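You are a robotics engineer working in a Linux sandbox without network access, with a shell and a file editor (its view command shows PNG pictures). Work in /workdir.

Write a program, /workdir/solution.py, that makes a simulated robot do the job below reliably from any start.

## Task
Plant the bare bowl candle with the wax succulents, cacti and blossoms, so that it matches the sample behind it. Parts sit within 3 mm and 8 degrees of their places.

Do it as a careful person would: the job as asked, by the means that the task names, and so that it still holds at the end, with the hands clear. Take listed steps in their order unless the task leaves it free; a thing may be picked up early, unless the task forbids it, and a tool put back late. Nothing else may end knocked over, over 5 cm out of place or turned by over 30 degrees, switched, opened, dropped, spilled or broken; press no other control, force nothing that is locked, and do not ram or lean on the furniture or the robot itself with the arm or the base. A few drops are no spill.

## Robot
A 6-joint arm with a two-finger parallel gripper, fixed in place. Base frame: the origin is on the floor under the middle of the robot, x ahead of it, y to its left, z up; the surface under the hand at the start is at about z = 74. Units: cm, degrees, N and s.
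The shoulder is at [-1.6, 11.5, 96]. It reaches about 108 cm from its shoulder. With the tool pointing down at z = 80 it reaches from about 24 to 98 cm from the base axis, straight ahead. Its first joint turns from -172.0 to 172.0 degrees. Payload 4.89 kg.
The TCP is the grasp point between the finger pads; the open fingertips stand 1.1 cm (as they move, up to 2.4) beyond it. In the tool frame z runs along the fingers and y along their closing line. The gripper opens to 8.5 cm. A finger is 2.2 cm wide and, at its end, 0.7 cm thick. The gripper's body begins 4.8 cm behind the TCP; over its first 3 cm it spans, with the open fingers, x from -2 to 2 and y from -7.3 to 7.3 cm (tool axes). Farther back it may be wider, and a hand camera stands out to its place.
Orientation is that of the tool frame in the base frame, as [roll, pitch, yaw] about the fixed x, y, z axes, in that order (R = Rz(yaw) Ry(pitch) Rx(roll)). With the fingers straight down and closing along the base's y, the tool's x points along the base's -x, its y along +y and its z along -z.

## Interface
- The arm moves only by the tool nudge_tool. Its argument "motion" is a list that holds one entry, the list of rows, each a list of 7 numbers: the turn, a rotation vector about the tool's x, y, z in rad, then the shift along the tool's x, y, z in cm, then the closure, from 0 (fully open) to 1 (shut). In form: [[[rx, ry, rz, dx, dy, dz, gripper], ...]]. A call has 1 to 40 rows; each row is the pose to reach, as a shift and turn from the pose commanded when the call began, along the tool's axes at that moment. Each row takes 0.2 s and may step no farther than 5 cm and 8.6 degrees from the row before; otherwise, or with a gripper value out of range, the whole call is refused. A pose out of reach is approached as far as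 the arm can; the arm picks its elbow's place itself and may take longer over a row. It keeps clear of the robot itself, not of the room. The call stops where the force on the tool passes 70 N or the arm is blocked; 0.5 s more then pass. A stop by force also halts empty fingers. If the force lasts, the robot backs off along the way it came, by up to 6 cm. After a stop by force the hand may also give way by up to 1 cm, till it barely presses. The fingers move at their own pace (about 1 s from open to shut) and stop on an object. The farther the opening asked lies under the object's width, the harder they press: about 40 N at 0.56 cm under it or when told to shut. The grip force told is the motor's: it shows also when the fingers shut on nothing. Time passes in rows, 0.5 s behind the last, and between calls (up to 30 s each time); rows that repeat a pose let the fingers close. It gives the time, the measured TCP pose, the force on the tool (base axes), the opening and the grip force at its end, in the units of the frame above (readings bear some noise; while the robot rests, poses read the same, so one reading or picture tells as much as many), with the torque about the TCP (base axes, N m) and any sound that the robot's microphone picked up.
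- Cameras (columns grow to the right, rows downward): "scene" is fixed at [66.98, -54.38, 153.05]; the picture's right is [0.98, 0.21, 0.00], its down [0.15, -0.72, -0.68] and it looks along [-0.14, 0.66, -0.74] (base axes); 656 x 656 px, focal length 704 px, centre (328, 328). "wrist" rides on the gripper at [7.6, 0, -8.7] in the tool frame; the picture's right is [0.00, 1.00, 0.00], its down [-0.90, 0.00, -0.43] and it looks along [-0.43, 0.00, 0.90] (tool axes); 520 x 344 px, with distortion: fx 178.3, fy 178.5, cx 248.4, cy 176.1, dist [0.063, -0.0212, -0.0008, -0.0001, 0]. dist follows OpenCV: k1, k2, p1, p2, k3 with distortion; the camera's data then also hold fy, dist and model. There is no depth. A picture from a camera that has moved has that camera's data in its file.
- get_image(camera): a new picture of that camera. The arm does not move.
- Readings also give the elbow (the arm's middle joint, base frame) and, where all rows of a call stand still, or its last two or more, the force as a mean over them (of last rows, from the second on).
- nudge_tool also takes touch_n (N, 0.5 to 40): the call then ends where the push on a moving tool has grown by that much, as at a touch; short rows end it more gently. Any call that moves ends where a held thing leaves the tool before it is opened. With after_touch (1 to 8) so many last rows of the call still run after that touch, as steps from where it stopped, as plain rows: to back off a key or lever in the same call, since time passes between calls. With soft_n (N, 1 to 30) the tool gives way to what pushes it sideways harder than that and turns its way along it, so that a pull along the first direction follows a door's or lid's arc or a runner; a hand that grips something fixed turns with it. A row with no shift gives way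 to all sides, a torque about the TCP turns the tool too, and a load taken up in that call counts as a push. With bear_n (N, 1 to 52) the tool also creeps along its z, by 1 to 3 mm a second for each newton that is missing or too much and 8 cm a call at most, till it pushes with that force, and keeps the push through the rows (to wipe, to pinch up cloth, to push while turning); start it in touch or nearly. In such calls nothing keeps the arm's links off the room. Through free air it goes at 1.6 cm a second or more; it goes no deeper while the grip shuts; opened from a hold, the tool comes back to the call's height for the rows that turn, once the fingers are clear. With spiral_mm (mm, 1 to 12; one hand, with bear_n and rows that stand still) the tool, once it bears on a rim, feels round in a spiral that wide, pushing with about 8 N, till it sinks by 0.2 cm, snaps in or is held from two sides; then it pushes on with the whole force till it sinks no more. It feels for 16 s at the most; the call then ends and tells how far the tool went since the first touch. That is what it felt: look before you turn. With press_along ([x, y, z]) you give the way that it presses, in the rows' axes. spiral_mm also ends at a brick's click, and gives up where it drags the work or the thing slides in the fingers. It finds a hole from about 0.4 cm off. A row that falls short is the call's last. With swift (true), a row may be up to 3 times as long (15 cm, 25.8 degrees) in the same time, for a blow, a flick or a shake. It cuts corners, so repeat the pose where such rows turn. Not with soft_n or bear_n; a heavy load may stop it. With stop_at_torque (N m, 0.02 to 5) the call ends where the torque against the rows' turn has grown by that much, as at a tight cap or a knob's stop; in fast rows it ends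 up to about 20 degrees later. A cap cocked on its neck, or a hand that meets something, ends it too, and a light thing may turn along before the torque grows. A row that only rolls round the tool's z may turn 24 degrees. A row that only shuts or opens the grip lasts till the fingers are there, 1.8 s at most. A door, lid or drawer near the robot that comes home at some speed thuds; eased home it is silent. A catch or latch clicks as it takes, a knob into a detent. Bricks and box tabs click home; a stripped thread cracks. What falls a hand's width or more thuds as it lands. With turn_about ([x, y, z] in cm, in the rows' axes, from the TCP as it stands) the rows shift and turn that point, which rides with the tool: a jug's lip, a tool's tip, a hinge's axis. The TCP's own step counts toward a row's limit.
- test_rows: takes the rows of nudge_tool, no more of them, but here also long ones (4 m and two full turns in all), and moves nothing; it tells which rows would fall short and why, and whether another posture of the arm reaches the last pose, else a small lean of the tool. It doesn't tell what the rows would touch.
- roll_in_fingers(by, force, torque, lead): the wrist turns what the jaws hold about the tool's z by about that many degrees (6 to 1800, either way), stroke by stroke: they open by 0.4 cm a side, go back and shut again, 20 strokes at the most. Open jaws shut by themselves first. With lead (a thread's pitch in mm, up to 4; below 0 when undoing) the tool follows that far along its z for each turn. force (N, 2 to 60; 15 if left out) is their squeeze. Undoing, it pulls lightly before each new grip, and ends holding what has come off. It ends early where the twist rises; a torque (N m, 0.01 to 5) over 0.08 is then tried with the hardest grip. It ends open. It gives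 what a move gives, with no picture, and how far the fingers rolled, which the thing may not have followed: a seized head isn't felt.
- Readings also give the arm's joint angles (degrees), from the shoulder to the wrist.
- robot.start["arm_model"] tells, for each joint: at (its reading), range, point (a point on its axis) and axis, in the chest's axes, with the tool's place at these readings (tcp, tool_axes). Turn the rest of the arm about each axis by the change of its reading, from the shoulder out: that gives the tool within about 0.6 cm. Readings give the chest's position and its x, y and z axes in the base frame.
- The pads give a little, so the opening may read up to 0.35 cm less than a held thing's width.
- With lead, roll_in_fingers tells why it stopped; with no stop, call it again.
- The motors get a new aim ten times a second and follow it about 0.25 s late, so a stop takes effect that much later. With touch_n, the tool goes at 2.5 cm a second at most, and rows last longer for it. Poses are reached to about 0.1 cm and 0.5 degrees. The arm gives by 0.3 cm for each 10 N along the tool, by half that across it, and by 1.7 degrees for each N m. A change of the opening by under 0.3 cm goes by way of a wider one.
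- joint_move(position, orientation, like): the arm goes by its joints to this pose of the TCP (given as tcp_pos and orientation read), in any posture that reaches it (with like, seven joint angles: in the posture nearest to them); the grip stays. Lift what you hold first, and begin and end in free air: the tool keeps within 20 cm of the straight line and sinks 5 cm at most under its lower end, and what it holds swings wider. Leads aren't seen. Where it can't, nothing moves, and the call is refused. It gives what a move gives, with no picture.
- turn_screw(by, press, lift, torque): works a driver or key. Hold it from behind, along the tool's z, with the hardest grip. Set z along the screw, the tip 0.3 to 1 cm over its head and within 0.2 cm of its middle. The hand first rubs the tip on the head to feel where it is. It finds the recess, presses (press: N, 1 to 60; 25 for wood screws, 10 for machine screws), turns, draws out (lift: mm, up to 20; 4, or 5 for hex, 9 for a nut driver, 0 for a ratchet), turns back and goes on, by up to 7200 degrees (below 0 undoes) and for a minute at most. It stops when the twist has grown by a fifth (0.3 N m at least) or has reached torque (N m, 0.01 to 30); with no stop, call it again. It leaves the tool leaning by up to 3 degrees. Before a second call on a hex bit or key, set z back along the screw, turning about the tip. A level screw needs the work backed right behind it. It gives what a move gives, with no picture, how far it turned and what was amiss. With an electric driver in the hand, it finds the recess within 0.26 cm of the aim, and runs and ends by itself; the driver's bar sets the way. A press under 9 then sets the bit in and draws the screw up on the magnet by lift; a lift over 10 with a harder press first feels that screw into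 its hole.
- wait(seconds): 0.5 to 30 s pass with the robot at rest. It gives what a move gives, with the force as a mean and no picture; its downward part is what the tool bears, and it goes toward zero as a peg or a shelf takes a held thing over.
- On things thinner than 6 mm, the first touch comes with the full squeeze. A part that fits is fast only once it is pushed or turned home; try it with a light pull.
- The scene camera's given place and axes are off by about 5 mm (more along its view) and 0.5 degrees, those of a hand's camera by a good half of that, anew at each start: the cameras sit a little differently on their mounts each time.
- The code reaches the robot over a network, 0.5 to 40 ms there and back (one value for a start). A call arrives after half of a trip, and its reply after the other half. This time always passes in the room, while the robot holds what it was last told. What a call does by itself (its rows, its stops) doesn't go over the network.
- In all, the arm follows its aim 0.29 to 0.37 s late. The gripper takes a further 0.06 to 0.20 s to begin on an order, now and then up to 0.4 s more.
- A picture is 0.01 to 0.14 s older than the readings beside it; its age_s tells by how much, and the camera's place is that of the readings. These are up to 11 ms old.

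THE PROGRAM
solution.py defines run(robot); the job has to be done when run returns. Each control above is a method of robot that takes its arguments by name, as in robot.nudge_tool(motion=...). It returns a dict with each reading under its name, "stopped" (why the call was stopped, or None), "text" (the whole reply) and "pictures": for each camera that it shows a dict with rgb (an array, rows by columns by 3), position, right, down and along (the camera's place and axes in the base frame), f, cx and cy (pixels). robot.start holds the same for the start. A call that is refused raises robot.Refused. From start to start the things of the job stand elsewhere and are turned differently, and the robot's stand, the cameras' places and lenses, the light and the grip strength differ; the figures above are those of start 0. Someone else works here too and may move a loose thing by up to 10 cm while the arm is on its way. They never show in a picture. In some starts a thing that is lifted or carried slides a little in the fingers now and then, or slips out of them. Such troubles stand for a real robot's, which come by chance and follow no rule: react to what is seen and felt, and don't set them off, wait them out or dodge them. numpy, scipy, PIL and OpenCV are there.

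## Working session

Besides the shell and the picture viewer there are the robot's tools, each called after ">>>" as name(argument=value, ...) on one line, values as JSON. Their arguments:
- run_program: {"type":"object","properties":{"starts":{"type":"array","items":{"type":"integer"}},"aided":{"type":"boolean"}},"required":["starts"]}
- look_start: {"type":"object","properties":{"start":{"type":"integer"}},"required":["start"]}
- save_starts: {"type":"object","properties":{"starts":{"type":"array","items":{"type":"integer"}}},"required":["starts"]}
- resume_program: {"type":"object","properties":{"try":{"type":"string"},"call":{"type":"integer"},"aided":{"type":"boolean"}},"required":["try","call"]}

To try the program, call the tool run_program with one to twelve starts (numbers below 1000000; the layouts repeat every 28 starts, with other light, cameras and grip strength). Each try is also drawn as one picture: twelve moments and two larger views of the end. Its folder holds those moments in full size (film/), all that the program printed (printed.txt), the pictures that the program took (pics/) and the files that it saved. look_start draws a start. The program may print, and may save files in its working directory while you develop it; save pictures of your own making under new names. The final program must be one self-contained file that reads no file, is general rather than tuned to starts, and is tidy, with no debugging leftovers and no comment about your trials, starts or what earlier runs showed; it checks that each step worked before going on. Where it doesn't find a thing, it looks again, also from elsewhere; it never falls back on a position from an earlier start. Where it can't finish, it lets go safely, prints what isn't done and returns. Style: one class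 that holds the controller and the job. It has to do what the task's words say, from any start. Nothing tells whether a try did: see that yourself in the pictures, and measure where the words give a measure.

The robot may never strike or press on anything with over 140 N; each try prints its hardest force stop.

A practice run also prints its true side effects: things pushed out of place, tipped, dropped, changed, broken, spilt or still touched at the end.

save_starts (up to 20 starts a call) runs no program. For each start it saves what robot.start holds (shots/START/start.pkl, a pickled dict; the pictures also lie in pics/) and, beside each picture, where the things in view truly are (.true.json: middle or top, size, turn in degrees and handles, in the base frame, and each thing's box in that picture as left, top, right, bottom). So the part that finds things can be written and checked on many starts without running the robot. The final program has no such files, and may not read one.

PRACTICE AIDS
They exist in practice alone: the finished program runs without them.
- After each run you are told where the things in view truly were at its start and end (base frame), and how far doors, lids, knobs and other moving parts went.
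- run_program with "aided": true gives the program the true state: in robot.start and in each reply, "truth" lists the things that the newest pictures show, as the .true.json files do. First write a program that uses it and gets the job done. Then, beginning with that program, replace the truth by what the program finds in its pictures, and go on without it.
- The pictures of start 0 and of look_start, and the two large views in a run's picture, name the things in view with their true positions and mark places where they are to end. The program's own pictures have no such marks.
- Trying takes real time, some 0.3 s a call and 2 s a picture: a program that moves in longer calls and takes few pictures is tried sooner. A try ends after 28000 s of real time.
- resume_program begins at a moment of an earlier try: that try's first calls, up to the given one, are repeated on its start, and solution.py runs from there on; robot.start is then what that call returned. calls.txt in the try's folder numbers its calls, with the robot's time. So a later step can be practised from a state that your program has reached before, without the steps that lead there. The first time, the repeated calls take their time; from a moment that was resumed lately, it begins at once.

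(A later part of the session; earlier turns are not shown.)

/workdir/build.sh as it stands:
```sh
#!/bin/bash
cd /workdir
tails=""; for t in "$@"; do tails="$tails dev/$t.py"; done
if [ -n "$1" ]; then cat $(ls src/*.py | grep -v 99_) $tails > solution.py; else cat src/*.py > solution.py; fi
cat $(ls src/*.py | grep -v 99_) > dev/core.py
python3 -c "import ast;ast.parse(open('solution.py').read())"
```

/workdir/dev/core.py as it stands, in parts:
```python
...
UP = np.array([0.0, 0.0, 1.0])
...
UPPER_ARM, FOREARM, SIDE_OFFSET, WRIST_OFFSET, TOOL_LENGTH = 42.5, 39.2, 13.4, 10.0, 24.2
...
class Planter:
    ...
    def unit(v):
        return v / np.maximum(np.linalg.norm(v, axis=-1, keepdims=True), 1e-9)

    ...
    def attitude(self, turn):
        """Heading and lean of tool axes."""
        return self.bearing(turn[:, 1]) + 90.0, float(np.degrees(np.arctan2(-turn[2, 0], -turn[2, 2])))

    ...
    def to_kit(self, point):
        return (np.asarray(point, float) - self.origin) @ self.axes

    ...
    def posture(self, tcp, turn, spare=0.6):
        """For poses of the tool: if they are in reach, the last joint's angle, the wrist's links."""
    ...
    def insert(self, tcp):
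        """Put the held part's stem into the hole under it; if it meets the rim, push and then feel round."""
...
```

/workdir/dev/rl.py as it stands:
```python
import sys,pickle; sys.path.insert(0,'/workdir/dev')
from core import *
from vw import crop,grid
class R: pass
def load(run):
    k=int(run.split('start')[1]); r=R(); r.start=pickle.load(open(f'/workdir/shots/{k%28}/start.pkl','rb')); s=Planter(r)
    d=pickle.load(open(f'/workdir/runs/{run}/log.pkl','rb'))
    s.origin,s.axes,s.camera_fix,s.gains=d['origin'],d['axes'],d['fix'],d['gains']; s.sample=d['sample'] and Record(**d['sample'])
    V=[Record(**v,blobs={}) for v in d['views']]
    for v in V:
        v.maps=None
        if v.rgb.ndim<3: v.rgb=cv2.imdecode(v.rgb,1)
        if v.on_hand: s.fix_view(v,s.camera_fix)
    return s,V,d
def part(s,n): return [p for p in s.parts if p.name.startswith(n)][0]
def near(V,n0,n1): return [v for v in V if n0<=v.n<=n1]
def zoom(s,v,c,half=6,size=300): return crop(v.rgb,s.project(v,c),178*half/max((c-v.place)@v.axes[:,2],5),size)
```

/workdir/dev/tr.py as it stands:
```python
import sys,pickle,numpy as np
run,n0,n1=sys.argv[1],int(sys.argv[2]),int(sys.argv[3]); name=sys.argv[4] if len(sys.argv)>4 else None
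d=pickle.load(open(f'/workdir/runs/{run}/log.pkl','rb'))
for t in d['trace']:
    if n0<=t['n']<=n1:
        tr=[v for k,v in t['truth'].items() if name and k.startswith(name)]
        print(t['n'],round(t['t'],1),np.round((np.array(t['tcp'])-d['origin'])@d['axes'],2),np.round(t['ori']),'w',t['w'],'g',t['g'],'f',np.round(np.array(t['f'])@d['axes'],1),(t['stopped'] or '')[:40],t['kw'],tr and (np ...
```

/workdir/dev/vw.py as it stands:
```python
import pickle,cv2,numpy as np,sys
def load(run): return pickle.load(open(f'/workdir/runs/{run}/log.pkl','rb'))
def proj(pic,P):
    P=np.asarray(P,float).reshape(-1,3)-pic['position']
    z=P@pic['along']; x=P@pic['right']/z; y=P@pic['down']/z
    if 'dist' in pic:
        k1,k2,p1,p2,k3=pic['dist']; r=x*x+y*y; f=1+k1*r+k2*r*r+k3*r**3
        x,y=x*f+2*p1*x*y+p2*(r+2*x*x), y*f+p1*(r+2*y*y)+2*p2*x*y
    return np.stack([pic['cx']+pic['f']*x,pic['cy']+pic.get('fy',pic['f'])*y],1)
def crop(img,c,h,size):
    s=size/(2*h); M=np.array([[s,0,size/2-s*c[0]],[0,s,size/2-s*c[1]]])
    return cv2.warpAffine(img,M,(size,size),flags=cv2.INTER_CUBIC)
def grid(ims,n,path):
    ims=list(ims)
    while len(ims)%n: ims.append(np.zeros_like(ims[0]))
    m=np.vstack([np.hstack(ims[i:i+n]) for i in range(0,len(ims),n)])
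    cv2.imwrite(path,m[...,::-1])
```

>>> run_program(starts=[330,333,338,341,344,345,346,347], aided=true)

```text
start 330: the program ran to its end; ended at 1022 s after 648 calls; force stops 0; side effects: none; picture: runs/016_start330/film.png
truly, at the start (base frame, cm): green wax succulent middle [73.3, -23.0, 77.1], turned -90.0 degrees; purple wax succulent middle [73.3, 11.0, 77.0], turned -90.0 degrees; teal wax succulent middle [73.3, -32.0, 77.0], turned -90.0 degrees; pink wax ball cactus middle [68.7, 29.1, 77.0], turned -110.0 degrees; yellow wax succulent middle [66.7, 10.1, 77.0], turned -173.0 degrees; orange wax ball cactus middle [90.1, -24.6, 77.0], turned -50.0 degrees; red wax succulent middle [81.3, 20.0, 77.1], turned -90.0 degrees; blue wax succulent middle [65.3, -23.0, 77.1], turned -90.0 degrees; green wax column cactus middle [86.4, 20.4, 78.6], turned 177.0 degrees; pink wax blossom middle [81.3, 11.0, 76.7], turned -90.0 degrees; white wax blossom middle [65.3, -32.0, 76.7], turned -90.0 degrees; bare bowl candle middle [72.8, -6.0, 77.3], turned -90.0 degrees; bowl candle board middle [72.3, -6.0, 75.4], turned -90.0 degrees
truly, at the end (base frame, cm): green wax succulent middle [66.7, -8.6, 79.8], turned -60.0 degrees; purple wax succulent middle [70.3, -12.1, 79.7], turned -112.0 degrees; teal wax succulent middle [75.3, -12.1, 79.7], turned -120.0 degrees; pink wax ball cactus middle [78.9, -8.6, 81.0], turned -79.0 degrees; yellow wax succulent middle [78.9, -3.5, 79.7], turned -143.0 degrees; orange wax ball cactus middle [75.4, 0.1, 81.0], turned -30.0 degrees; red wax succulent middle [70.3, 0.1, 79.8], turned -119.0 degrees; blue wax succulent middle [66.7, -3.5, 79.8], turned -90.0 degrees; green wax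 column cactus middle [72.8, -6.0, 82.6], turned 145.0 degrees; pink wax blossom middle [72.8, -6.1, 85.9], turned -146.0 degrees; white wax blossom middle [78.9, -8.7, 82.7], turned 90.0 degrees; bare bowl candle middle [72.8, -6.0, 77.3], turned -90.0 degrees; bowl candle board middle [72.3, -6.0, 75.4], turned -90.0 degrees
Not planted: green column cactus, pink blossom

start 333: the program ran to its end; ended at 1210 s after 767 calls; force stops 0; side effects: none; picture: runs/016_start333/film.png
truly, at the start (base frame, cm): green wax succulent middle [73.3, -18.0, 77.1], turned -90.0 degrees; purple wax succulent middle [73.3, 16.0, 77.0], turned -90.0 degrees; teal wax succulent middle [73.3, -27.0, 77.0], turned -90.0 degrees; pink wax ball cactus middle [64.1, 28.5, 77.9], turned 17.0 degrees; yellow wax succulent middle [65.3, 16.0, 77.0], turned -90.0 degrees; orange wax ball cactus middle [56.9, -18.5, 77.0], turned 16.0 degrees; red wax succulent middle [79.4, 22.5, 76.7], turned -109.0 degrees; blue wax succulent middle [63.0, -16.6, 76.2], turned -116.0 degrees; green wax column cactus middle [57.8, 9.2, 78.6], turned -112.0 degrees; pink wax blossom middle [81.3, 16.0, 76.7], turned -90.0 degrees; white wax blossom middle [65.3, -27.0, 76.7], turned -90.0 degrees
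truly, at the end (base frame, cm): green wax succulent middle [66.7, -3.5, 79.8], turned -90.0 degrees; purple wax succulent middle [70.3, -7.1, 79.7], turned -82.0 degrees; teal wax succulent middle [75.4, -7.1, 79.7], turned -136.0 degrees; pink wax ball cactus middle [79.0, -3.5, 81.0], turned -19.0 degrees; yellow wax succulent middle [78.9, 1.6, 79.7], turned -59.0 degrees; orange wax ball cactus middle [75.3, 5.1, 81.0], turned -74.0 degrees; red wax succulent middle [70.3, 5.1, 79.8], turned 161.0 degrees; blue wax succulent middle [66.7, 1.5, 79.8], turned -102.0 degrees; green wax column cactus middle [72.9, -1.0, 82.6], turned -124.0 degrees; pink wax blossom middle [72.9, -1.0, 85.9], turned 145.0 degrees; white wax blossom middle [78.6, -18.3, 76.1], turned 6.0 degrees; bare bowl candle middle [72.8, -1.0, 77.3], turned -90.0 degrees; bowl candle board middle [72.3, -1.0, 75.4], turned -90.0 degrees
Not planted: green column cactus, pink blossom, white blossom

start 338: the program ran to its end; ended at 1136 s after 691 calls; force stops 0; side effects: none; picture: runs/016_start338/film.png
truly, at the start (base frame, cm): green wax succulent middle [75.2, 28.5, 77.1], turned -45.0 degrees; purple wax succulent middle [51.1, 52.5, 77.0], turned -45.0 degrees; teal wax succulent middle [78.8, 22.1, 76.2], turned 104.0 degrees; pink wax ball cactus middle [37.3, 41.1, 77.0], turned 140.0 degrees; yellow wax succulent middle [45.5, 46.9, 77.0], turned -45.0 degrees; orange wax ball cactus middle [87.3, 30.4, 77.9], turned -125.0 degrees; red wax succulent middle [50.4, 64.6, 77.1], turned -45.0 degrees; blue wax succulent middle [63.1, 17.1, 75.8], turned -9.0 degrees; green wax column cactus middle [58.0, 70.6, 78.6], turned -17.0 degrees; pink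 wax blossom middle [56.8, 58.2, 76.7], turned -45.0 degrees; white wax blossom middle [75.9, 16.5, 76.7], turned -45.0 degrees; bare bowl candle middle [62.8, 40.2, 77.3], turned -45.0 degrees; bowl candle board middle [62.4, 39.8, 75.4], turned -45.0 degrees
truly, at the end (base frame, cm): green wax succulent middle [60.4, 33.8, 79.8], turned -29.0 degrees; purple wax succulent middle [65.4, 33.9, 79.7], turned -105.0 degrees; teal wax succulent middle [69.0, 37.6, 79.7], turned 104.0 degrees; pink wax ball cactus middle [68.9, 42.5, 81.0], turned 140.0 degrees; yellow wax succulent middle [65.3, 46.1, 79.7], turned 0.0 degrees; orange wax ball cactus middle [60.3, 46.0, 81.0], turned -156.0 degrees; red wax succulent middle [56.8, 42.4, 79.8], turned -59.0 degrees; blue wax succulent middle [56.8, 37.3, 79.8], turned -55.0 degrees; green wax column cactus middle [62.9, 40.0, 82.6], turned -41.0 degrees; pink wax blossom middle [62.8, 40.0, 85.9], turned 96.0 degrees; white wax blossom middle [68.8, 42.5, 82.7], turned -95.0 degrees; bare bowl candle middle [62.9, 40.0, 77.3], turned -44.0 degrees; bowl candle board middle [62.5, 39.8, 75.4], turned -45.0 degrees
Not planted: green column cactus, pink blossom

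start 341: the program ran to its end; ended at 880 s after 528 calls; force stops 0; side effects: none; picture: runs/016_start341/film.png
truly, at the start (base frame, cm): green wax succulent middle [68.3, -3.0, 77.1], turned -90.0 degrees; purple wax succulent middle [68.3, 31.0, 77.0], turned -90.0 degrees; teal wax succulent middle [68.3, -12.0, 77.0], turned -90.0 degrees; pink wax ball cactus middle [63.7, 37.6, 77.9], turned -73.0 degrees; yellow wax succulent middle [57.8, 29.8, 76.2], turned -78.0 degrees; orange wax ball cactus middle [64.7, -17.6, 77.9], turned -25.0 degrees; red wax succulent middle [76.3, 40.0, 77.1], turned -90.0 degrees; blue wax succulent middle [60.3, -3.0, 77.1], turned -90.0 degrees; green wax column cactus middle [51.8, 21.6, 78.6], turned 149.0 degrees; pink wax blossom middle [76.3, 31.0, 76.7], turned -90.0 degrees; white wax blossom middle [60.3, -12.0, 76.7], turned -90.0 degrees
truly, at the end (base frame, cm): green wax succulent middle [61.7, 11.5, 79.8], turned -74.0 degrees; purple wax succulent middle [65.3, 8.0, 79.7], turned -60.0 degrees; teal wax succulent middle [70.3, 7.9, 79.7], turned -120.0 degrees; pink wax ball cactus middle [73.9, 11.5, 81.0], turned -102.0 degrees; yellow wax succulent middle [73.9, 16.5, 79.7], turned -59.0 degrees; orange wax ball cactus middle [70.4, 20.1, 81.0], turned 10.0 degrees; red wax succulent middle [65.3, 20.2, 79.8], turned -149.0 degrees; blue wax succulent middle [61.7, 16.5, 79.8], turned -120.0 degrees; green wax column cactus middle [67.8, 14.0, 82.6], turned 164.0 degrees; pink wax blossom middle [67.9, 14.0, 85.9], turned -120.0 degrees; white wax blossom middle [73.9, 11.4, 82.7], turned 11.0 degrees; bare bowl candle middle [67.8, 14.0, 77.3], turned -90.0 degrees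; bowl candle board middle [67.3, 14.0, 75.4], turned -90.0 degrees
All parts are planted as in the sample.

start 344: the program ran to its end; ended at 1063 s after 623 calls; force stops 0; side effects: none; picture: runs/016_start344/film.png
truly, at the start (base frame, cm): green wax succulent middle [68.5, -17.5, 76.7], turned -58.0 degrees; purple wax succulent middle [63.3, 21.0, 77.0], turned -90.0 degrees; teal wax succulent middle [63.3, -22.0, 77.0], turned -90.0 degrees; pink wax ball cactus middle [46.9, 0.9, 77.0], turned -52.0 degrees; yellow wax succulent middle [55.3, 21.0, 77.0], turned -90.0 degrees; orange wax ball cactus middle [55.1, -29.8, 77.9], turned 173.0 degrees; red wax succulent middle [71.3, 30.0, 77.1], turned -90.0 degrees; blue wax succulent middle [55.3, -13.0, 77.1], turned -90.0 degrees; green wax column cactus middle [78.8, 34.1, 78.6], turned -77.0 degrees; pink wax blossom middle [71.3, 21.0, 76.7], turned -90.0 degrees; white wax blossom middle [55.3, -22.0, 76.7], turned -90.0 degrees
truly, at the end (base frame, cm): green wax succulent middle [56.7, 1.4, 79.8], turned -90.0 degrees; purple wax succulent middle [60.4, -2.1, 79.7], turned -127.0 degrees; teal wax succulent middle [65.3, -2.1, 79.7], turned -105.0 degrees; pink wax ball cactus middle [69.0, 1.5, 81.0], turned -96.0 degrees; yellow wax succulent middle [69.0, 6.5, 79.7], turned -105.0 degrees; orange wax ball cactus middle [65.4, 10.1, 81.0], turned -142.0 degrees; red wax succulent middle [60.3, 10.1, 79.8], turned -134.0 degrees; blue wax succulent middle [56.8, 6.5, 79.8], turned 101.0 degrees; green wax column cactus middle [62.8, 3.9, 82.6], turned -104.0 degrees; pink wax blossom middle [62.8, 4.0, 85.9], turned 70.0 degrees; white wax blossom middle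 [69.0, 1.4, 82.7], turned 4.0 degrees; bare bowl candle middle [62.8, 4.0, 77.3], turned -90.0 degrees; bowl candle board middle [62.3, 4.0, 75.4], turned -90.0 degrees
All parts are planted as in the sample.

start 345: the program ran to its end; ended at 960 s after 1038 calls; force stops 0; side effects: none; picture: runs/016_start345/film.png
truly, at the start (base frame, cm): green wax succulent middle [63.3, -13.0, 77.1], turned -90.0 degrees; purple wax succulent middle [63.3, 21.0, 77.0], turned -90.0 degrees; teal wax succulent middle [65.6, -20.3, 76.2], turned -19.0 degrees; pink wax ball cactus middle [80.2, 24.8, 77.0], turned -113.0 degrees; yellow wax succulent middle [55.3, 21.0, 77.0], turned -90.0 degrees; orange wax ball cactus middle [71.1, -25.5, 77.9], turned -34.0 degrees; red wax succulent middle [73.3, 26.2, 76.7], turned -95.0 degrees; blue wax succulent middle [55.3, -13.0, 77.1], turned -90.0 degrees; green wax column cactus middle [60.1, 30.6, 76.4], turned -177.0 degrees; pink wax blossom middle [71.3, 21.0, 76.7], turned -90.0 degrees; white wax blossom middle [55.3, -22.0, 76.7], turned -90.0 degrees
truly, at the end (base frame, cm): green wax succulent middle [56.7, 1.5, 79.8], turned -60.0 degrees; purple wax succulent middle [60.3, -2.1, 79.7], turned -45.0 degrees; teal wax succulent middle [65.3, -2.1, 79.7], turned -105.0 degrees; pink wax ball cactus middle [68.9, 1.5, 81.0], turned -84.0 degrees; yellow wax succulent middle [68.9, 6.6, 79.7], turned -105.0 degrees; orange wax ball cactus middle [65.4, 10.1, 81.0], turned -4.0 degrees; red wax succulent middle [60.3, 10.1, 79.8], turned -89.0 degrees; blue wax succulent middle [56.8, 6.5, 79.8], turned -105.0 degrees; green wax column cactus middle [62.8, 4.0, 82.6], turned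 109.0 degrees; pink wax blossom middle [62.8, 4.0, 85.9], turned -33.0 degrees; white wax blossom middle [64.2, 1.7, 79.7], turned 5.0 degrees; bare bowl candle middle [62.8, 4.0, 77.3], turned -90.0 degrees; bowl candle board middle [62.3, 4.0, 75.4], turned -90.0 degrees; sample bowl candle middle [88.8, 3.7, 81.7], turned -89.0 degrees
Not planted: red succulent, yellow succulent, green succulent, teal succulent, blue succulent, purple succulent, orange ball cactus, pink ball cactus, green column cactus, pink blossom, white blossom

start 346: the program ran to its end; ended at 940 s after 601 calls; force stops 0; side effects: none; picture: runs/016_start346/film.png
truly, at the start (base frame, cm): green wax succulent middle [63.3, -13.0, 77.1], turned -90.0 degrees; purple wax succulent middle [63.3, 21.0, 77.0], turned -90.0 degrees; teal wax succulent middle [63.3, -22.0, 77.0], turned -90.0 degrees; pink wax ball cactus middle [52.6, 33.5, 77.9], turned -169.0 degrees; yellow wax succulent middle [57.0, 23.3, 76.2], turned 176.0 degrees; orange wax ball cactus middle [66.0, -31.3, 77.0], turned 101.0 degrees; red wax succulent middle [71.3, 30.0, 77.1], turned -90.0 degrees; blue wax succulent middle [55.3, -13.0, 77.1], turned -90.0 degrees; green wax column cactus middle [47.0, 26.5, 78.6], turned 147.0 degrees; pink wax blossom middle [71.3, 21.0, 76.7], turned -90.0 degrees; white wax blossom middle [55.3, -22.0, 76.7], turned -90.0 degrees; bare bowl candle middle [62.8, 4.0, 77.3], turned -90.0 degrees; bowl candle board middle [62.3, 4.0, 75.4], turned -90.0 degrees
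truly, at the end (base frame, cm): green wax succulent middle [56.4, 1.7, 79.8], turned -91.0 degrees; purple wax succulent middle [60.0, -2.0, 79.7], turned -97.0 degrees; teal wax succulent middle [64.9, -2.1, 79.7], turned -120.0 degrees; pink wax ball cactus middle [68.6, 1.4, 81.0], turned 90.0 degrees; yellow wax succulent middle [68.7, 6.5, 79.7], turned 134.0 degrees; orange wax ball cactus middle [65.3, 10.1, 81.0], turned -169.0 degrees; red wax succulent middle [60.2, 10.3, 79.8], turned -137.0 degrees; blue wax succulent middle [56.5, 6.7, 79.8], turned -120.0 degrees; green wax column cactus middle [62.5, 4.1, 82.6], turned 123.0 degrees; pink wax blossom middle [62.5, 4.0, 85.9], turned -17.0 degrees; white wax blossom middle [68.6, 1.3, 82.7], turned -49.0 degrees; bare bowl candle middle [62.6, 4.1, 77.3], turned -91.0 degrees; bowl candle board middle [62.3, 4.0, 75.4], turned -90.0 degrees
Not planted: green column cactus, pink blossom

start 347: the program ran to its end; ended at 881 s after 498 calls; force stops 0; side effects: none; picture: runs/016_start347/film.png
truly, at the start (base frame, cm): green wax succulent middle [68.9, -18.5, 76.7], turned -32.0 degrees; purple wax succulent middle [68.3, 21.0, 77.0], turned -90.0 degrees; teal wax succulent middle [65.1, -28.1, 76.6], turned -131.0 degrees; pink wax ball cactus middle [57.4, 30.7, 77.9], turned -11.0 degrees; yellow wax succulent middle [60.3, 21.0, 77.0], turned -90.0 degrees; orange wax ball cactus middle [81.5, -21.6, 77.0], turned -163.0 degrees; red wax succulent middle [76.3, 30.0, 77.1], turned -90.0 degrees; blue wax succulent middle [60.3, -13.0, 77.1], turned -90.0 degrees; green wax column cactus middle [84.5, 19.7, 78.6], turned 172.0 degrees; pink wax blossom middle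 [76.3, 21.0, 76.7], turned -90.0 degrees; white wax blossom middle [60.3, -22.0, 76.7], turned -90.0 degrees; bare bowl candle middle [67.8, 4.0, 77.3], turned -90.0 degrees; bowl candle board middle [67.3, 4.0, 75.4], turned -90.0 degrees
truly, at the end (base frame, cm): green wax succulent middle [61.9, 1.4, 79.8], turned 135.0 degrees; purple wax succulent middle [65.4, -2.2, 79.7], turned -59.0 degrees; teal wax succulent middle [70.5, -2.2, 79.7], turned 104.0 degrees; pink wax ball cactus middle [74.1, 1.5, 81.0], turned -40.0 degrees; yellow wax succulent middle [74.1, 6.4, 79.7], turned -105.0 degrees; orange wax ball cactus middle [70.5, 10.1, 81.0], turned -89.0 degrees; red wax succulent middle [65.5, 10.0, 79.8], turned -134.0 degrees; blue wax succulent middle [61.8, 6.4, 79.8], turned -104.0 degrees; green wax column cactus middle [67.9, 3.9, 82.6], turned 161.0 degrees; pink wax blossom middle [67.9, 3.9, 85.9], turned -153.0 degrees; white wax blossom middle [74.0, 1.4, 82.7], turned 176.0 degrees; bare bowl candle middle [68.0, 3.9, 77.3], turned -90.0 degrees; bowl candle board middle [67.5, 3.9, 75.4], turned -90.0 degrees
All parts are planted as in the sample.
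```

```bash
cd /workdir; awk '/FAULT drop pink/{f=1} f' runs/016_start330/log.txt | grep -v 'hole\|  grip' | cut -c1-135 | head -50
```

```text
 248   409   FAULT drop pink blossom [-5.93, 22.93, 2.5] gap 4.4
 258   428 seen green column cactus [0.07, -0.12, 0.0] tilt 0 err [0.08, -0.12, -0.01] true tilt 0
 264   436 seen pink blossom [-6.23, 22.92, -3.4] tilt 180 err [0.07, -0.0, 0.04] true tilt 180
 264   436   BLOCKER None plan ('table', np.float64(-0.04)) cpu 0
 271   450   pick lean -62.0 gap -0.04 skew 0 w 2.43 inhand [0.02, 0.05, 0.03] tilt 179
 275   462     touch at 2.07 (3.0, 0.1) xy [0.05, 0.11] w 2.43 inhand [0.04, 0.03, 0.09] tilt 73
 278   469   put table lean 44 gap -0.04 tilt 74 err [0.18, 1.06, 0.82] true tilt 0
 284   478 seen green column cactus [0.05, -0.11, 0.0] tilt 0 err [0.06, -0.11, -0.01] true tilt 0
 290   487 seen pink blossom [-20.15, 29.03, -5.2] tilt 0 err [0.03, -0.05, -0.06] true tilt 0
 297   500   pick lean 0.0 gap 0.15 skew 0 w 2.52 inhand [0.03, 0.03, -0.06] tilt 0
 305   518   put seat lean -0 gap 0.15 tilt 0 err [0.06, -0.01, -0.06] true tilt 0
 312   526 seen pink ball cactus [6.08, -2.72, 0.0] tilt 0 err [0.0, -0.09, -0.01] true tilt 0
 318   533 seen white blossom [-7.6, -26.0, -2.9] tilt 0 err [0.02, -0.03, 0.04] true tilt 0
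 325   545   pick lean 27.0 gap 0.84 skew 0 w 2.56 inhand [0.03, -0.03, -0.06] tilt 0
 328   556   FAULT drop white blossom [-2.6, 28.37, 2.5] gap 5.3
 338   578 seen pink ball cactus [6.09, -2.73, 0.0] tilt 0 err [0.01, -0.1, -0.01] true tilt 0
 344   586 seen white blossom [-5.22, 26.71, -3.35] tilt 78 err [-0.1, 0.13, -0.17] true tilt 78
 346   592   misfit 5.19
 349   598   AWAITED 6
 349   598   PICK FAILED lean 9.0 gap 0.22 skew 29 
 355   608 seen pink ball cactus [6.07, -2.71, 0.0] tilt 0 err [-0.01, -0.08, -0.01] true tilt 0
 367   623 seen white blossom [-5.02, 27.22, -3.69] tilt 0 err [0.08, 0.2, -0.15] true tilt 78
 369   626   misfit 1.23
 375   637   PICK FAILED lean 0.0 gap 0.51 skew 0 
 381   646 seen pink ball cactus [6.09, -2.73, 0.0] tilt 0 err [0.01, -0.1, -0.01] true tilt 0
 387   654 seen white blossom [-5.21, 27.17, -3.09] tilt 134 err [-0.15, -0.17, -0.31] true tilt 78
 395   670   PICK FAILED lean 36.0 gap 0.16 skew 21 
 401   679 seen pink ball cactus [6.09, -2.74, 0.0] tilt 0 err [0.0, -0.11, -0.01] true tilt 0
 413   694 seen white blossom [-5.29, 27.6, -3.62] tilt 0 err [0.0, 0.28, -0.08] true tilt 90
 415   697   misfit 9.00
 418   702   AWAITED 6
 418   702   PICK FAILED lean 0.0 gap 0.58 skew 0 
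 424   711 seen pink ball cactus [6.1, -2.75, 0.0] tilt 0 err [0.02, -0.12, -0.01] true tilt 0
 430   720 seen white blossom [-5.25, 27.04, -3.35] tilt 87 err [-0.12, 0.14, -0.23] true tilt 90
 438   736   PICK FAILED lean -62.0 gap 0.15 skew 30 
 444   746 seen pink ball cactus [6.09, -2.74, 0.0] tilt 0 err [0.01, -0.11, -0.01] true tilt 0
 450   754 seen white blossom [-5.35, 27.59, -3.04] tilt 129 err [-0.1, -0.17, -0.13] true tilt 124
 452   758   misfit 3.10
 457   768   pick lean 36.0 gap 0.30 skew 23 w 2.55 inhand [-0.31, -0.03, 0.07] tilt 127
 461   778     touch at 2.09 (3.0, 0.1) xy [0.03, 0.02] w 2.55 inhand [-0.33, -0.0, -0.02] tilt 72
 464   785   put table lean -24 gap 0.30 tilt 73 err [-0.32, -1.73, 0.82] true tilt 0
 470   795 seen pink ball cactus [6.08, -2.72, 0.0] tilt 0 err [-0.0, -0.1, -0.01] true tilt 0
 476   804 seen white blossom [-19.65, 31.57, -5.2] tilt 0 err [0.03, -0.01, -0.06] true tilt 0
 483   816   pick lean 0.0 gap 0.15 skew 0 w 2.36 inhand [-0.01, 0.06, 0.01] tilt 0
 491   835   put seat lean -0 gap 0.15 tilt 0 err [-0.0, 0.0, -0.06] true tilt 0
 492   835   misfit 2.71
 498   842 seen white blossom [6.09, -2.75, 3.0] tilt 0 err [0.01, -0.02, -0.06] true tilt 0
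 510   856 seen pink blossom [-0.03, -0.18, 6.26] tilt 16 err [0.1, -0.04, -0.01] true tilt 0
 522   870 UNSEEN green column cactus [0.05, -0.11, 0.0] tilt 0 err [0.06, -0.11, -0.01] true tilt 0
 534   883 UNSEEN green column cactus [0.05, -0.11, 0.0] tilt 0 err [0.06, -0.11, -0.01] true tilt 0
```

```bash
cd /workdir && awk '/FAULT drop pink/{f=1} f' runs/016_start345/log.txt | grep -v 'hole\|  grip' | cut -c1-135 | head -42
```

```text
 290   508   FAULT drop pink blossom [1.11, -28.9, 2.5] gap 5.3
 300   529 seen green column cactus [0.02, -0.05, 0.0] tilt 0 err [-0.03, -0.03, 0.01] true tilt 0
 306   538 seen pink blossom [4.99, -29.12, -4.3] tilt 0 err [-0.02, 0.01, 0.06] true tilt 0
 309   543     touch at 0.35 (6.0, 0.45) xy [0.1, -0.04] 
 313   550   pick lean 0.0 gap 0.15 skew 0 w 2.36 inhand [0.08, 0.04, -0.09] tilt 2
 321   568   put seat lean -0 gap 0.15 tilt 0 err [-0.03, -0.03, -0.04] true tilt 0
 328   576 seen pink ball cactus [6.14, -2.58, 0.0] tilt 0 err [-0.01, -0.05, 0.01] true tilt 0
 334   583 seen white blossom [-7.52, -25.99, -2.9] tilt 0 err [-0.03, 0.02, 0.06] true tilt 0
 341   596   pick lean 27.0 gap 0.84 skew 0 w 2.56 inhand [-0.04, 0.01, 0.03] tilt 1
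 343   606    text: heard: thud
 344   608   FAULT drop white blossom [0.76, -1.26, 13.0] gap 6.1
 349   619    stopped: stopped in row 4: the arm was blocked (arm near the robot's body); the commanded pose is now the measured one
 360   624 UNSEEN pink ball cactus [6.14, -2.58, 0.0] tilt 0 err [-0.01, -0.05, 0.01] true tilt 0
 372   630 UNSEEN pink ball cactus [6.14, -2.58, 0.0] tilt 0 err [-0.01, -0.05, 0.01] true tilt 0
 372   630 SEARCH ['pink ball cactus']
 410   649   NOT FOUND pink ball cactus
 422   655 UNSEEN red succulent [-2.48, 6.07, 0.0] tilt 0 err [-0.04, -0.02, 0.01] true tilt 0
 422   655 UNSEEN yellow succulent [6.14, 2.51, 0.0] tilt 0 err [-0.01, -0.06, 0.01] true tilt 0
 422   655 UNSEEN green succulent [-6.06, -2.53, 0.0] tilt 0 err [-0.01, -0.02, -0.04] true tilt 0
 422   655 UNSEEN teal succulent [2.53, -6.12, 0.0] tilt 0 err [-0.02, 0.0, 0.01] true tilt 0
 422   655 UNSEEN blue succulent [-6.06, 2.49, 0.0] tilt 0 err [-0.12, -0.0, -0.04] true tilt 0
 422   655 UNSEEN purple succulent [-2.51, -6.1, 0.0] tilt 0 err [-0.05, 0.02, 0.06] true tilt 0
 422   655 UNSEEN orange ball cactus [2.58, 6.08, 0.0] tilt 0 err [-0.08, 0.01, 0.01] true tilt 0
 422   655 UNSEEN pink blossom [0.02, -0.05, 6.2] tilt 0 err [-0.03, -0.03, -0.04] true tilt 0
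 422   655 SEARCH ['pink ball cactus']
 460   674   NOT FOUND pink ball cactus
 460   674 SEARCH ['pink ball cactus']
 498   692   NOT FOUND pink ball cactus
 510   698 UNSEEN red succulent [-2.48, 6.07, 0.0] tilt 0 err [-0.04, -0.02, 0.01] true tilt 0
 510   698 SEARCH ['red succulent']
 548   717   NOT FOUND red succulent
 560   723 UNSEEN yellow succulent [6.14, 2.51, 0.0] tilt 0 err [-0.01, -0.06, 0.01] true tilt 0
 560   723 SEARCH ['yellow succulent']
 598   742   NOT FOUND yellow succulent
 610   748 UNSEEN green succulent [-6.06, -2.53, 0.0] tilt 0 err [-0.01, -0.02, -0.04] true tilt 0
 610   748 SEARCH ['green succulent']
 648   767   NOT FOUND green succulent
 660   773 UNSEEN teal succulent [2.53, -6.12, 0.0] tilt 0 err [-0.02, 0.0, 0.01] true tilt 0
 660   773 SEARCH ['teal succulent']
 698   791   NOT FOUND teal succulent
 710   798 UNSEEN blue succulent [-6.06, 2.49, 0.0] tilt 0 err [-0.12, -0.0, -0.04] true tilt 0
 710   798 SEARCH ['blue succulent']
```

```bash
cd /workdir && for k in 333 338 341 344 346 347; do echo == $k; awk '/FAULT drop pink/{f=1} f' runs/016_start$k/log.txt | grep -v 'hole\|  grip\|seen pink ball\| seen green col\|BLOCKER None\|touch at 2\|AWAITED' | sed 's/ err \[[^]]*\]//; s/inhand \[[^]]*\]//' | cut -c1-5,12-100 | head -26; done; python3 dev/tr.py 016_start345 340 356 | cut -c1-170
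```

```text
== 333
 290   FAULT drop pink blossom [-10.77, 13.62, 2.5] gap 4.0
 306 seen pink blossom [-11.14, 13.25, -3.4] tilt 180 true tilt 180
 313   pick lean -62.0 gap -0.04 skew 0 w 2.39  tilt 176
 320   put table lean 44 gap -0.04 tilt 74 true tilt 0
 332 seen pink blossom [-20.02, 11.22, -5.2] tilt 0 true tilt 0
 339   pick lean 0.0 gap 0.15 skew 0 w 2.36  tilt 1
 347   put seat lean -0 gap 0.15 tilt 0 true tilt 0
 360 seen white blossom [-7.37, -25.98, -2.9] tilt 0 true tilt 0
 367   pick lean 27.0 gap 0.84 skew 0 w 2.45  tilt 1
 370   FAULT drop white blossom [3.73, -19.43, 2.5] gap 3.9
 386 seen white blossom [5.92, -16.91, -2.98] tilt 95 true tilt 90
 390     touch at 0.49 (5.0, 0.25) xy [-0.01, -0.03] 
 393   PICK FAILED lean -45.0 gap 0.04 skew 30 
 405 seen white blossom [5.91, -16.91, -3.04] tilt 92 true tilt 90
 409     touch at 0.46 (5.0, 0.25) xy [-0.06, -0.17] 
 412   PICK FAILED lean 45.0 gap -0.00 skew 30 
 424 seen white blossom [5.89, -16.89, -3.04] tilt 92 true tilt 90
 428     touch at 0.54 (5.0, 0.25) xy [-0.07, -0.12] 
 431   PICK FAILED lean -27.0 gap 0.01 skew 30 
 443 seen white blossom [5.86, -16.94, -3.02] tilt 94 true tilt 90
 447     touch at 0.53 (5.0, 0.25) xy [0.01, 0.0] 
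 450   PICK FAILED lean -18.0 gap -0.14 skew 30 
 462 seen white blossom [5.88, -16.9, -3.01] tilt 93 true tilt 90
 466     touch at 0.47 (5.0, 0.25) xy [-0.04, 0.04] 
 469   PICK FAILED lean 27.0 gap 0.04 skew 30 
 481 seen white blossom [5.94, -16.88, -3.07] tilt 94 true tilt 90
== 338
 359   FAULT drop pink blossom [-8.06, 20.38, 2.5] gap 4.0
 375 seen pink blossom [-7.94, 20.56, -3.4] tilt 180 true tilt 180
 379     touch at 0.59 (5.0, 0.25) xy [-0.01, 0.21] 
 382   PICK FAILED lean -62.0 gap -0.04 skew 0 
 394 seen pink blossom [-7.94, 20.56, -3.4] tilt 180 true tilt 180
 401   pick lean -62.0 gap -0.04 skew 0 w 2.46  tilt 176
 405     touch at 1.95 (3.0, 0.1) xy [-0.04, 0.05] w 2.39  tilt 72
 408   put table lean 44 gap -0.04 tilt 73 true tilt 0
 420 seen pink blossom [-20.16, 21.19, -5.2] tilt 0 true tilt 0
 427   pick lean 0.0 gap 0.15 skew 0 w 2.36  tilt 0
 432     touch at 1.70 (3.0, 0.14) xy [0.02, -0.03] w 2.36  tilt 0
 434     touch at 1.70 (3.0, 0.14) xy [0.05, 0.08] w 2.36  tilt 0
 436     touch at 1.69 (3.0, 0.14) xy [0.06, -0.02] w 2.36  tilt 0
 441   put seat lean -0 gap 0.15 tilt 0 true tilt 0
 454 seen white blossom [-7.42, -25.99, -2.9] tilt 0 true tilt 0
 461   pick lean 27.0 gap 0.84 skew 0 w 2.54  tilt 0
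 464   FAULT drop white blossom [-9.72, -13.59, 2.5] gap 4.5
 480 seen white blossom [-9.64, -13.37, -3.4] tilt 180 true tilt 180
 488   PICK FAILED lean -62.0 gap -0.04 skew 0 
 500 seen white blossom [-10.15, -13.15, -3.4] tilt 180 true tilt 180
 504     touch at 0.57 (5.0, 0.25) xy [0.11, -0.01] 
 507   PICK FAILED lean -62.0 gap -0.04 skew 0 
 519 seen white blossom [-10.13, -13.13, -3.4] tilt 180 true tilt 180
 526   pick lean -62.0 gap -0.04 skew 0 w 2.48  tilt 172
 528   GRIP BAD  u -1.20 cost 2.31 w 2.48  tilt 75
 530     touch at 1.99 (3.0, 0.1) xy [-0.0, -0.01] w 2.48  tilt 74
== 341
 282   FAULT drop pink blossom [-6.42, 19.32, 2.5] gap 3.9
 304 seen pink blossom [-9.57, 13.83, -3.4] tilt 180 true tilt 180
 308     touch at 0.37 (5.0, 0.25) xy [0.04, -0.03] 
 311   PICK FAILED lean -62.0 gap -0.04 skew 0 
 323 seen pink blossom [-9.57, 13.83, -3.4] tilt 180 true tilt 180
 327     touch at 1.10 (5.0, 0.25) xy [0.02, 0.15] 
 330   PICK FAILED lean -62.0 gap -0.04 skew 0 
 342 seen pink blossom [-9.57, 13.83, -3.4] tilt 180 true tilt 180
 346    stopped: stopped in row 5: the arm was blocked (forearm on something outside); the com
 346     touch at 0.53 (5.0, 0.25) xy [0.06, 0.07] 
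 349   PICK FAILED lean -62.0 gap -0.04 skew 0 
 361 seen pink blossom [-9.57, 13.83, -3.4] tilt 180 true tilt 180
 367    stopped: stopped in row 3: the held thing left the tool; the commanded pose is now the
 368   pick lean -54.0 gap -0.01 skew 0 w 1.97  tilt 180
 368   PUT FAILED table lean 44 gap -0.01 tilt 180 true tilt 180
 384 seen pink blossom [-9.74, 13.38, -3.4] tilt 180 true tilt 180
 391   pick lean -62.0 gap -0.04 skew 0 w 2.41  tilt 179
 398   put table lean 44 gap -0.04 tilt 74 true tilt 0
 410 seen pink blossom [-19.93, 18.78, -5.2] tilt 0 true tilt 0
 417   pick lean 0.0 gap 0.15 skew 0 w 2.52  tilt 1
 425   put seat lean -0 gap 0.15 tilt 0 true tilt 0
 438 seen white blossom [-7.53, -26.0, -2.9] tilt 0 true tilt 0
 445   pick lean 27.0 gap 0.84 skew 0 w 2.50  tilt 0
 447    text: heard: thud | hardest press of base, trunk or arm so far: 91 N | stops so far: 1
 448   FAULT drop white blossom [3.78, -4.35, 13.0] gap 6.4
 464 seen white blossom [-0.15, -2.73, 0.0] tilt 0 true tilt 0
== 344
 286   FAULT drop pink blossom [-3.55, 1.42, 13.0] gap 6.0
 302 seen pink blossom [-4.91, -0.98, 1.11] tilt 61 true tilt 67
 302   BLOCKER blue succulent plan ('table', np.float64(-0.08)) cpu 4
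 308 seen blue succulent [-6.03, 2.47, 0.0] tilt 0 true tilt 0
 315   pick lean 0.0 gap 0.22 skew 0 w 3.50  tilt 0
 319     touch at 0.89 () xy [0.05, -0.03] w 3.50  tilt 0
 322   put holder lean -0 gap 0.22 tilt 0 true tilt 0
 328 seen pink blossom [-4.9, -0.97, 1.12] tilt 63 true tilt 67
 335   pick lean -9.0 gap 0.29 skew 0 w 2.36  tilt 66
 342   put table lean -32 gap 0.27 tilt 40 true tilt 0
 348 seen blue succulent [0.63, 16.93, -2.7] tilt 0 true tilt 0
 355   pick lean 0.0 gap 1.09 skew 0 w 3.55  tilt 0
 363   put seat lean -0 gap 0.22 tilt 0 true tilt 0
 376 seen pink blossom [-19.91, -0.58, -5.2] tilt 0 true tilt 0
 383   pick lean 0.0 gap 0.15 skew 0 w 2.55  tilt 0
 391   put seat lean -0 gap 0.15 tilt 0 true tilt 0
 404 seen white blossom [-7.54, -25.99, -2.9] tilt 0 true tilt 0
 411   pick lean 27.0 gap 0.84 skew 0 w 2.55  tilt 1
 413    text: heard: thud
 414   FAULT drop white blossom [4.65, 0.72, 13.0] gap 6.2
 430 seen white blossom [1.72, 2.08, 0.9] tilt 180 true tilt 180
 432   misfit 9.00
 443   PICK FAILED lean -62.0 gap -0.19 skew 0 
 455 seen white blossom [1.67, 2.07, 0.91] tilt 162 true tilt 180
 457   misfit 9.00
 460   PICK FAILED lean -27.0 gap 0.19 skew 5 
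== 346
 288   FAULT drop pink blossom [-2.42, -1.85, 13.0] gap 6.1
 304 seen pink blossom [2.06, -2.74, 0.0] tilt 0 true tilt 0
 304   BLOCKER pink ball cactus plan ('seat', np.float64(-0.1)) cpu 3
 317   pick lean 0.0 gap 0.36 skew 0 w 3.68  tilt 1
 323    text: the tool went since the first touch: [-0.07, 0.04, -1.09] | stopped in row 3: it
 326   put holder lean -0 gap 0.36 tilt 0 true tilt 0
 332 seen pink blossom [2.08, -2.75, 0.0] tilt 0 true tilt 0
 339   pick lean 0.0 gap 0.15 skew 0 w 2.51  tilt 1
 347   put seat lean -0 gap 0.15 tilt 0 true tilt 0
 361   pick lean 0.0 gap 0.99 skew 0 w 3.56  tilt 0
 367    text: the tool went since the first touch: [0.01, 0.08, -1.04] | stopped in row 3: it 
 370   put seat lean -0 gap 0.15 tilt 0 true tilt 0
 383 seen white blossom [-7.41, -26.01, -2.9] tilt 0 true tilt 0
 390   pick lean 27.0 gap 0.84 skew 0 w 2.56  tilt 0
 393   FAULT drop white blossom [2.07, -17.45, 2.5] gap 4.4
 409 seen white blossom [3.88, -19.18, -4.3] tilt 0 true tilt 0
 416   pick lean 0.0 gap 0.15 skew 0 w 2.53  tilt 0
 424   put seat lean -0 gap 0.15 tilt 0 true tilt 0
 437 seen pink blossom [-0.38, 0.08, 6.31] tilt 16 true tilt 0
 449 UNSEEN green column cactus [-0.21, 0.1, 0.0] tilt 0 true tilt 0
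 461 UNSEEN green column cactus [-0.21, 0.1, 0.0] tilt 0 true tilt 0
 461 SEARCH ['green column cactus']
 499   NOT FOUND green column cactus
 511 SEARCH ['green column cactus']
 549   NOT FOUND green column cactus
 549 SEARCH ['green column cactus']
== 347
 325   FAULT drop pink blossom [0.16, 17.7, 2.5] gap 3.0
 341 seen pink blossom [-3.45, 14.85, -4.3] tilt 0 true tilt 0
 348   pick lean 0.0 gap 0.15 skew 0 w 2.54  tilt 1
 356   put seat lean -0 gap 0.15 tilt 0 true tilt 0
 369 seen white blossom [-7.49, -25.98, -2.9] tilt 0 true tilt 0
 376   pick lean 27.0 gap 0.84 skew 0 w 2.36  tilt 0
 379   FAULT drop white blossom [3.01, -16.69, 2.5] gap 4.4
 395 seen white blossom [2.81, -16.03, -3.4] tilt 180 true tilt 180
 401    stopped: stopped in row 5: the held thing left the tool; the commanded pose is now the
 402   pick lean -62.0 gap -0.04 skew 0 w 1.94  tilt 180
 402   PUT FAILED table lean 44 gap -0.04 tilt 180 true tilt 180
 418 seen white blossom [2.62, -15.58, -3.4] tilt 180 true tilt 180
 424    stopped: stopped in row 5: the held thing left the tool; the commanded pose is now the
 425   pick lean -62.0 gap -0.04 skew 0 w 1.91  tilt 180
 425   PUT FAILED table lean 44 gap -0.04 tilt 180 true tilt 180
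 441 seen white blossom [3.14, -14.97, -3.4] tilt 180 true tilt 180
 448   pick lean -62.0 gap -0.04 skew 0 w 2.35  tilt 179
 450   GRIP BAD  u -1.20 cost 2.21 w 2.35  tilt 73
 453     touch at 1.83 (3.0, 0.1) xy [0.02, 0.01] w 2.35  tilt 73
 456   put table lean 44 gap -0.04 tilt 73 true tilt 0
 468 seen white blossom [-20.05, -19.11, -5.2] tilt 0 true tilt 0
 475   pick lean 0.0 gap 0.15 skew 0 w 2.56  tilt 0
 483   put seat lean -0 gap 0.15 tilt 0 true tilt 0
340 595.0 [ -8.17 -25.39   1.03] [180.  27. 135.] w 2.56 g 19.1 f [ 0.2 -0.3  0. ]  {} []
341 596.4 [ -8.1  -25.41   4.18] [180.  27. 135.] w 2.56 g 18.9 f [ 0.7 -0.2  0.3]  {} []
342 604.1 [ 0.83 -1.17 15.07] [-180.  -80.  -46.] w 2.56 g 19.1 f [-1.1  0.7  0.8]  {} []
343 605.8 [ 0.83 -1.18 15.07] [-180.  -80.  -46.] w 3.03 g 0.1 f [0.1 0.5 0.4]  {} []
344 607.9 [ 0.83 -1.17 15.07] [-180.  -80.  -46.] w 1.96 g 0.1 f [ 0.1  0.2 -0.8]  {} []
345 609.4 [ 0.83 -1.17 15.07] [-180.  -80.  -46.] w 2.65 g 0.0 f [-0.  -0.5  0. ]  {} []
346 611.1 [ 0.75 -1.34 17.08] [-180.  -80.  -46.] w 2.65 g 0.1 f [-0.6 -0.3 -0.4]  {} []
347 612.6 [ 0.81 -1.29 21.59] [-180.  -80.  -45.] w 2.65 g 0.0 f [-0.7  0.3 -0.2]  {} []
348 618.1 [ 0.81 -1.29 21.58] [-180.  -80.  -45.] w 2.65 g 0.0 f [ 0.4 -0.1  0.7]  {'seconds': 5.0} []
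349 619.3 [ 1.89 -0.64 21.43] [-179.  -75.  -54.] w 8.52 g 0.1 f [-0.8 -0.1  1. ] stopped in row 4: the arm was blocked (a {} []
351 620.4 [ 1.82 -0.75 21.43] [-180.  -72.  -58.] w 8.52 g 0.0 f [-1.  -0.4 -0.6]  {} []
353 621.4 [ 1.82 -0.76 21.43] [-180.  -72.  -58.] w 8.52 g 0.0 f [-0.3 -0.5  0.8]  {} []
355 622.5 [ 1.82 -0.76 21.43] [-180.  -72.  -58.] w 8.52 g 0.0 f [ 0.7 -0.3  0.2]  {} []
```

```bash
cd /workdir && cat > dev/arm.py <<'E'
import sys; sys.path.insert(0,'/workdir/dev')
from rl import *
def config(s,t):
    tcp=np.array(t['tcp']); turn=Rotation.from_euler('xyz',t['ori'],degrees=True).as_matrix()
    P=s.posture(tcp,turn); wrist,middle,inner=P.links
    d=inner-s.base; L=np.linalg.norm(d); a=(UPPER_ARM**2-FOREARM**2+L*L)/(2*L); h=np.sqrt(max(UPPER_ARM**2-a*a,0))
    u=d/L; n=s.unit(UP-u*u[2]); elbow=s.base+a*u+h*n
    fore=s.unit(inner-elbow); link=s.unit(wrist-middle); side=s.unit(middle-inner)
    return Record(tcp=tcp,turn=turn,wrist=wrist,middle=middle,inner=inner,elbow=elbow,fold=np.degrees(np.arccos(fore@link)),w2=np.degrees(np.arccos(side@turn[:,2])),roll=P.roll)
if __name__=='__main__':
    s,V,d=load(sys.argv[1])
    for t in d['trace']:
        if int(sys.argv[2])<=t['n']<=int(sys.argv[3]):
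            c=config(s,t); k=lambda p:np.round(s.to_kit(p),1)
            print(t['n'],'tcp',k(c.tcp),'att',np.round(s.attitude(c.turn)),'wrist',k(c.wrist),'mid',k(c.middle),'inner',k(c.inner),'elbow',k(c.elbow),'fold %.0f w2 %.0f roll %.0f'%(c.fold,c.w2,c.roll),np.round(t['f']),(t['stopped'] or '')[17:70])
    print('sample',s.to_kit(s.sample.middle))
E
python3 dev/arm.py 016_start341 305 308;python3 dev/arm.py 016_start341 324 327; python3 dev/arm.py 016_start341 343 348; python3 dev/arm.py 016_start345 347 351; ls runs/016_start341/film
```

```text
305 tcp [-8.4 14.9  3.1] att [225. -62.] wrist [ 6.8 30.  14.5] mid [ 2.2 28.1 23.2] inner [ 7.5 15.7 23.2] elbow [-26.7   1.1  35.4] fold 42 w2 109 roll -10 [-0.  0. -0.] 
307 tcp [-8.4 15.  -1.4] att [225. -62.] wrist [ 6.8 30.   9.9] mid [ 2.3 28.1 18.6] inner [ 7.5 15.8 18.6] elbow [-25.9   1.5  33.4] fold 38 w2 109 roll -10 [-0. -0.  0.] 
308 tcp [-8.3 15.  -1.9] att [225. -62.] wrist [ 6.9 30.1  9.5] mid [ 2.3 28.1 18.1] inner [ 7.6 15.8 18.1] elbow [-25.7   1.5  33.1] fold 38 w2 109 roll -11 [ 0. -0.  0.]  the force on the tool changed by as much as was aske
sample [25.50645334 -2.23408917  3.1       ]
324 tcp [-11.1  14.7   2.8] att [-30. -62.] wrist [-29.6  25.4  14.2] mid [-36.   20.9   8. ] inner [-28.3   9.9   8. ] elbow [-36.5   4.   45.9] fold 113 w2 143 roll -134 [ 0.  0. -0.] 
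326 tcp [-11.   14.8  -1.2] att [-30. -62.] wrist [-29.6  25.5  10.1] mid [-36.   21.    3.9] inner [-28.2  10.1   3.9] elbow [-34.2   5.8  42.4] fold 117 w2 144 roll -134 [-0. -1.  2.] 
327 tcp [-11.   14.8  -1.2] att [-30. -62.] wrist [-29.5  25.7  10.1] mid [-36.   21.1   3.9] inner [-28.2  10.2   3.9] elbow [-34.2   5.8  42.4] fold 117 w2 144 roll -134 [ 1. -0.  1.]  the force on the tool changed by as much as was aske
sample [25.50645334 -2.23408917  3.1       ]
343 tcp [-11.1  12.5   2.8] att [ 45. -62.] wrist [-26.3  -2.5  14.2] mid [-32.5  -2.2   6.3] inner [-33.2 -15.5   6.3] elbow [-30.5 -15.7  45.4] fold 146 w2 49 roll 153 [-0.  0. -0.] 
345 tcp [-10.6  12.8  -1.4] att [ 45. -62.] wrist [-25.7  -2.3  10.1] mid [-32.   -2.    2.2] inner [-32.6 -15.4   2.2] elbow [-27.  -15.6  41. ] fold 150 w2 49 roll 152 [-1. -0.  0.] 
346 tcp [-10.7  12.7  -1.7] att [ 45. -62.] wrist [-25.9  -2.5   9.5] mid [-32.   -2.1   1.7] inner [-32.8 -15.5   1.7] elbow [-26.5 -15.9  40.3] fold 151 w2 49 roll 152 [ 0.  0. -0.]  the arm was blocked (forearm on something outside); 
347 tcp [-10.7  12.7  -1.7] att [ 45. -62.] wrist [-25.9  -2.4   9.5] mid [-32.1  -2.1   1.6] inner [-32.8 -15.5   1.6] elbow [-26.5 -15.8  40.3] fold 151 w2 49 roll 153 [0. 0. 1.] 
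348 tcp [-10.7  12.7   0.2] att [ 45. -62.] wrist [-25.8  -2.4  11.6] mid [-32.   -2.1   3.8] inner [-32.7 -15.5   3.8] elbow [-28.2 -15.7  42.7] fold 148 w2 49 roll 152 [-0.  0.  0.] 
sample [25.50645334 -2.23408917  3.1       ]
347 tcp [ 0.8 -1.3 21.6] att [-45. -80.] wrist [-16.1  15.5  25.8] mid [-18.9  15.1  16.2] inner [-17.    1.8  16.2] elbow [-33.1  -0.5  51.9] fold 139 w2 142 roll -167 [-1.  0. -0.] 
348 tcp [ 0.8 -1.3 21.6] att [-45. -80.] wrist [-16.1  15.5  25.8] mid [-18.9  15.1  16.2] inner [-17.    1.8  16.2] elbow [-33.   -0.5  51.9] fold 139 w2 142 roll -167 [ 0. -0.  1.] 
349 tcp [ 1.9 -0.6 21.4] att [-53. -75.] wrist [-12.1  18.   27.8] mid [-17.3  17.1  19.3] inner [-14.8   3.9  19.3] elbow [-34.7   0.2  52.9] fold 117 w2 150 roll -152 [-1. -0.  1.]  the arm was blocked (arm near the robot's body); the
351 tcp [ 1.8 -0.8 21.4] att [-58. -72.] wrist [-10.5  18.8  28.8] mid [-17.   17.5  21.3] inner [-14.4   4.3  21.3] elbow [-36.1   0.1  53.7] fold 104 w2 153 roll -142 [-1. -0. -1.] 
sample [26.0002311  -0.30094242  3.1       ]
00_0s.png
01_31s.png
02_68s.png
03_104s.png
04_150s.png
05_214s.png
06_269s.png
07_375s.png
08_526s.png
09_659s.png
10_771s.png
11_880s.png
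```

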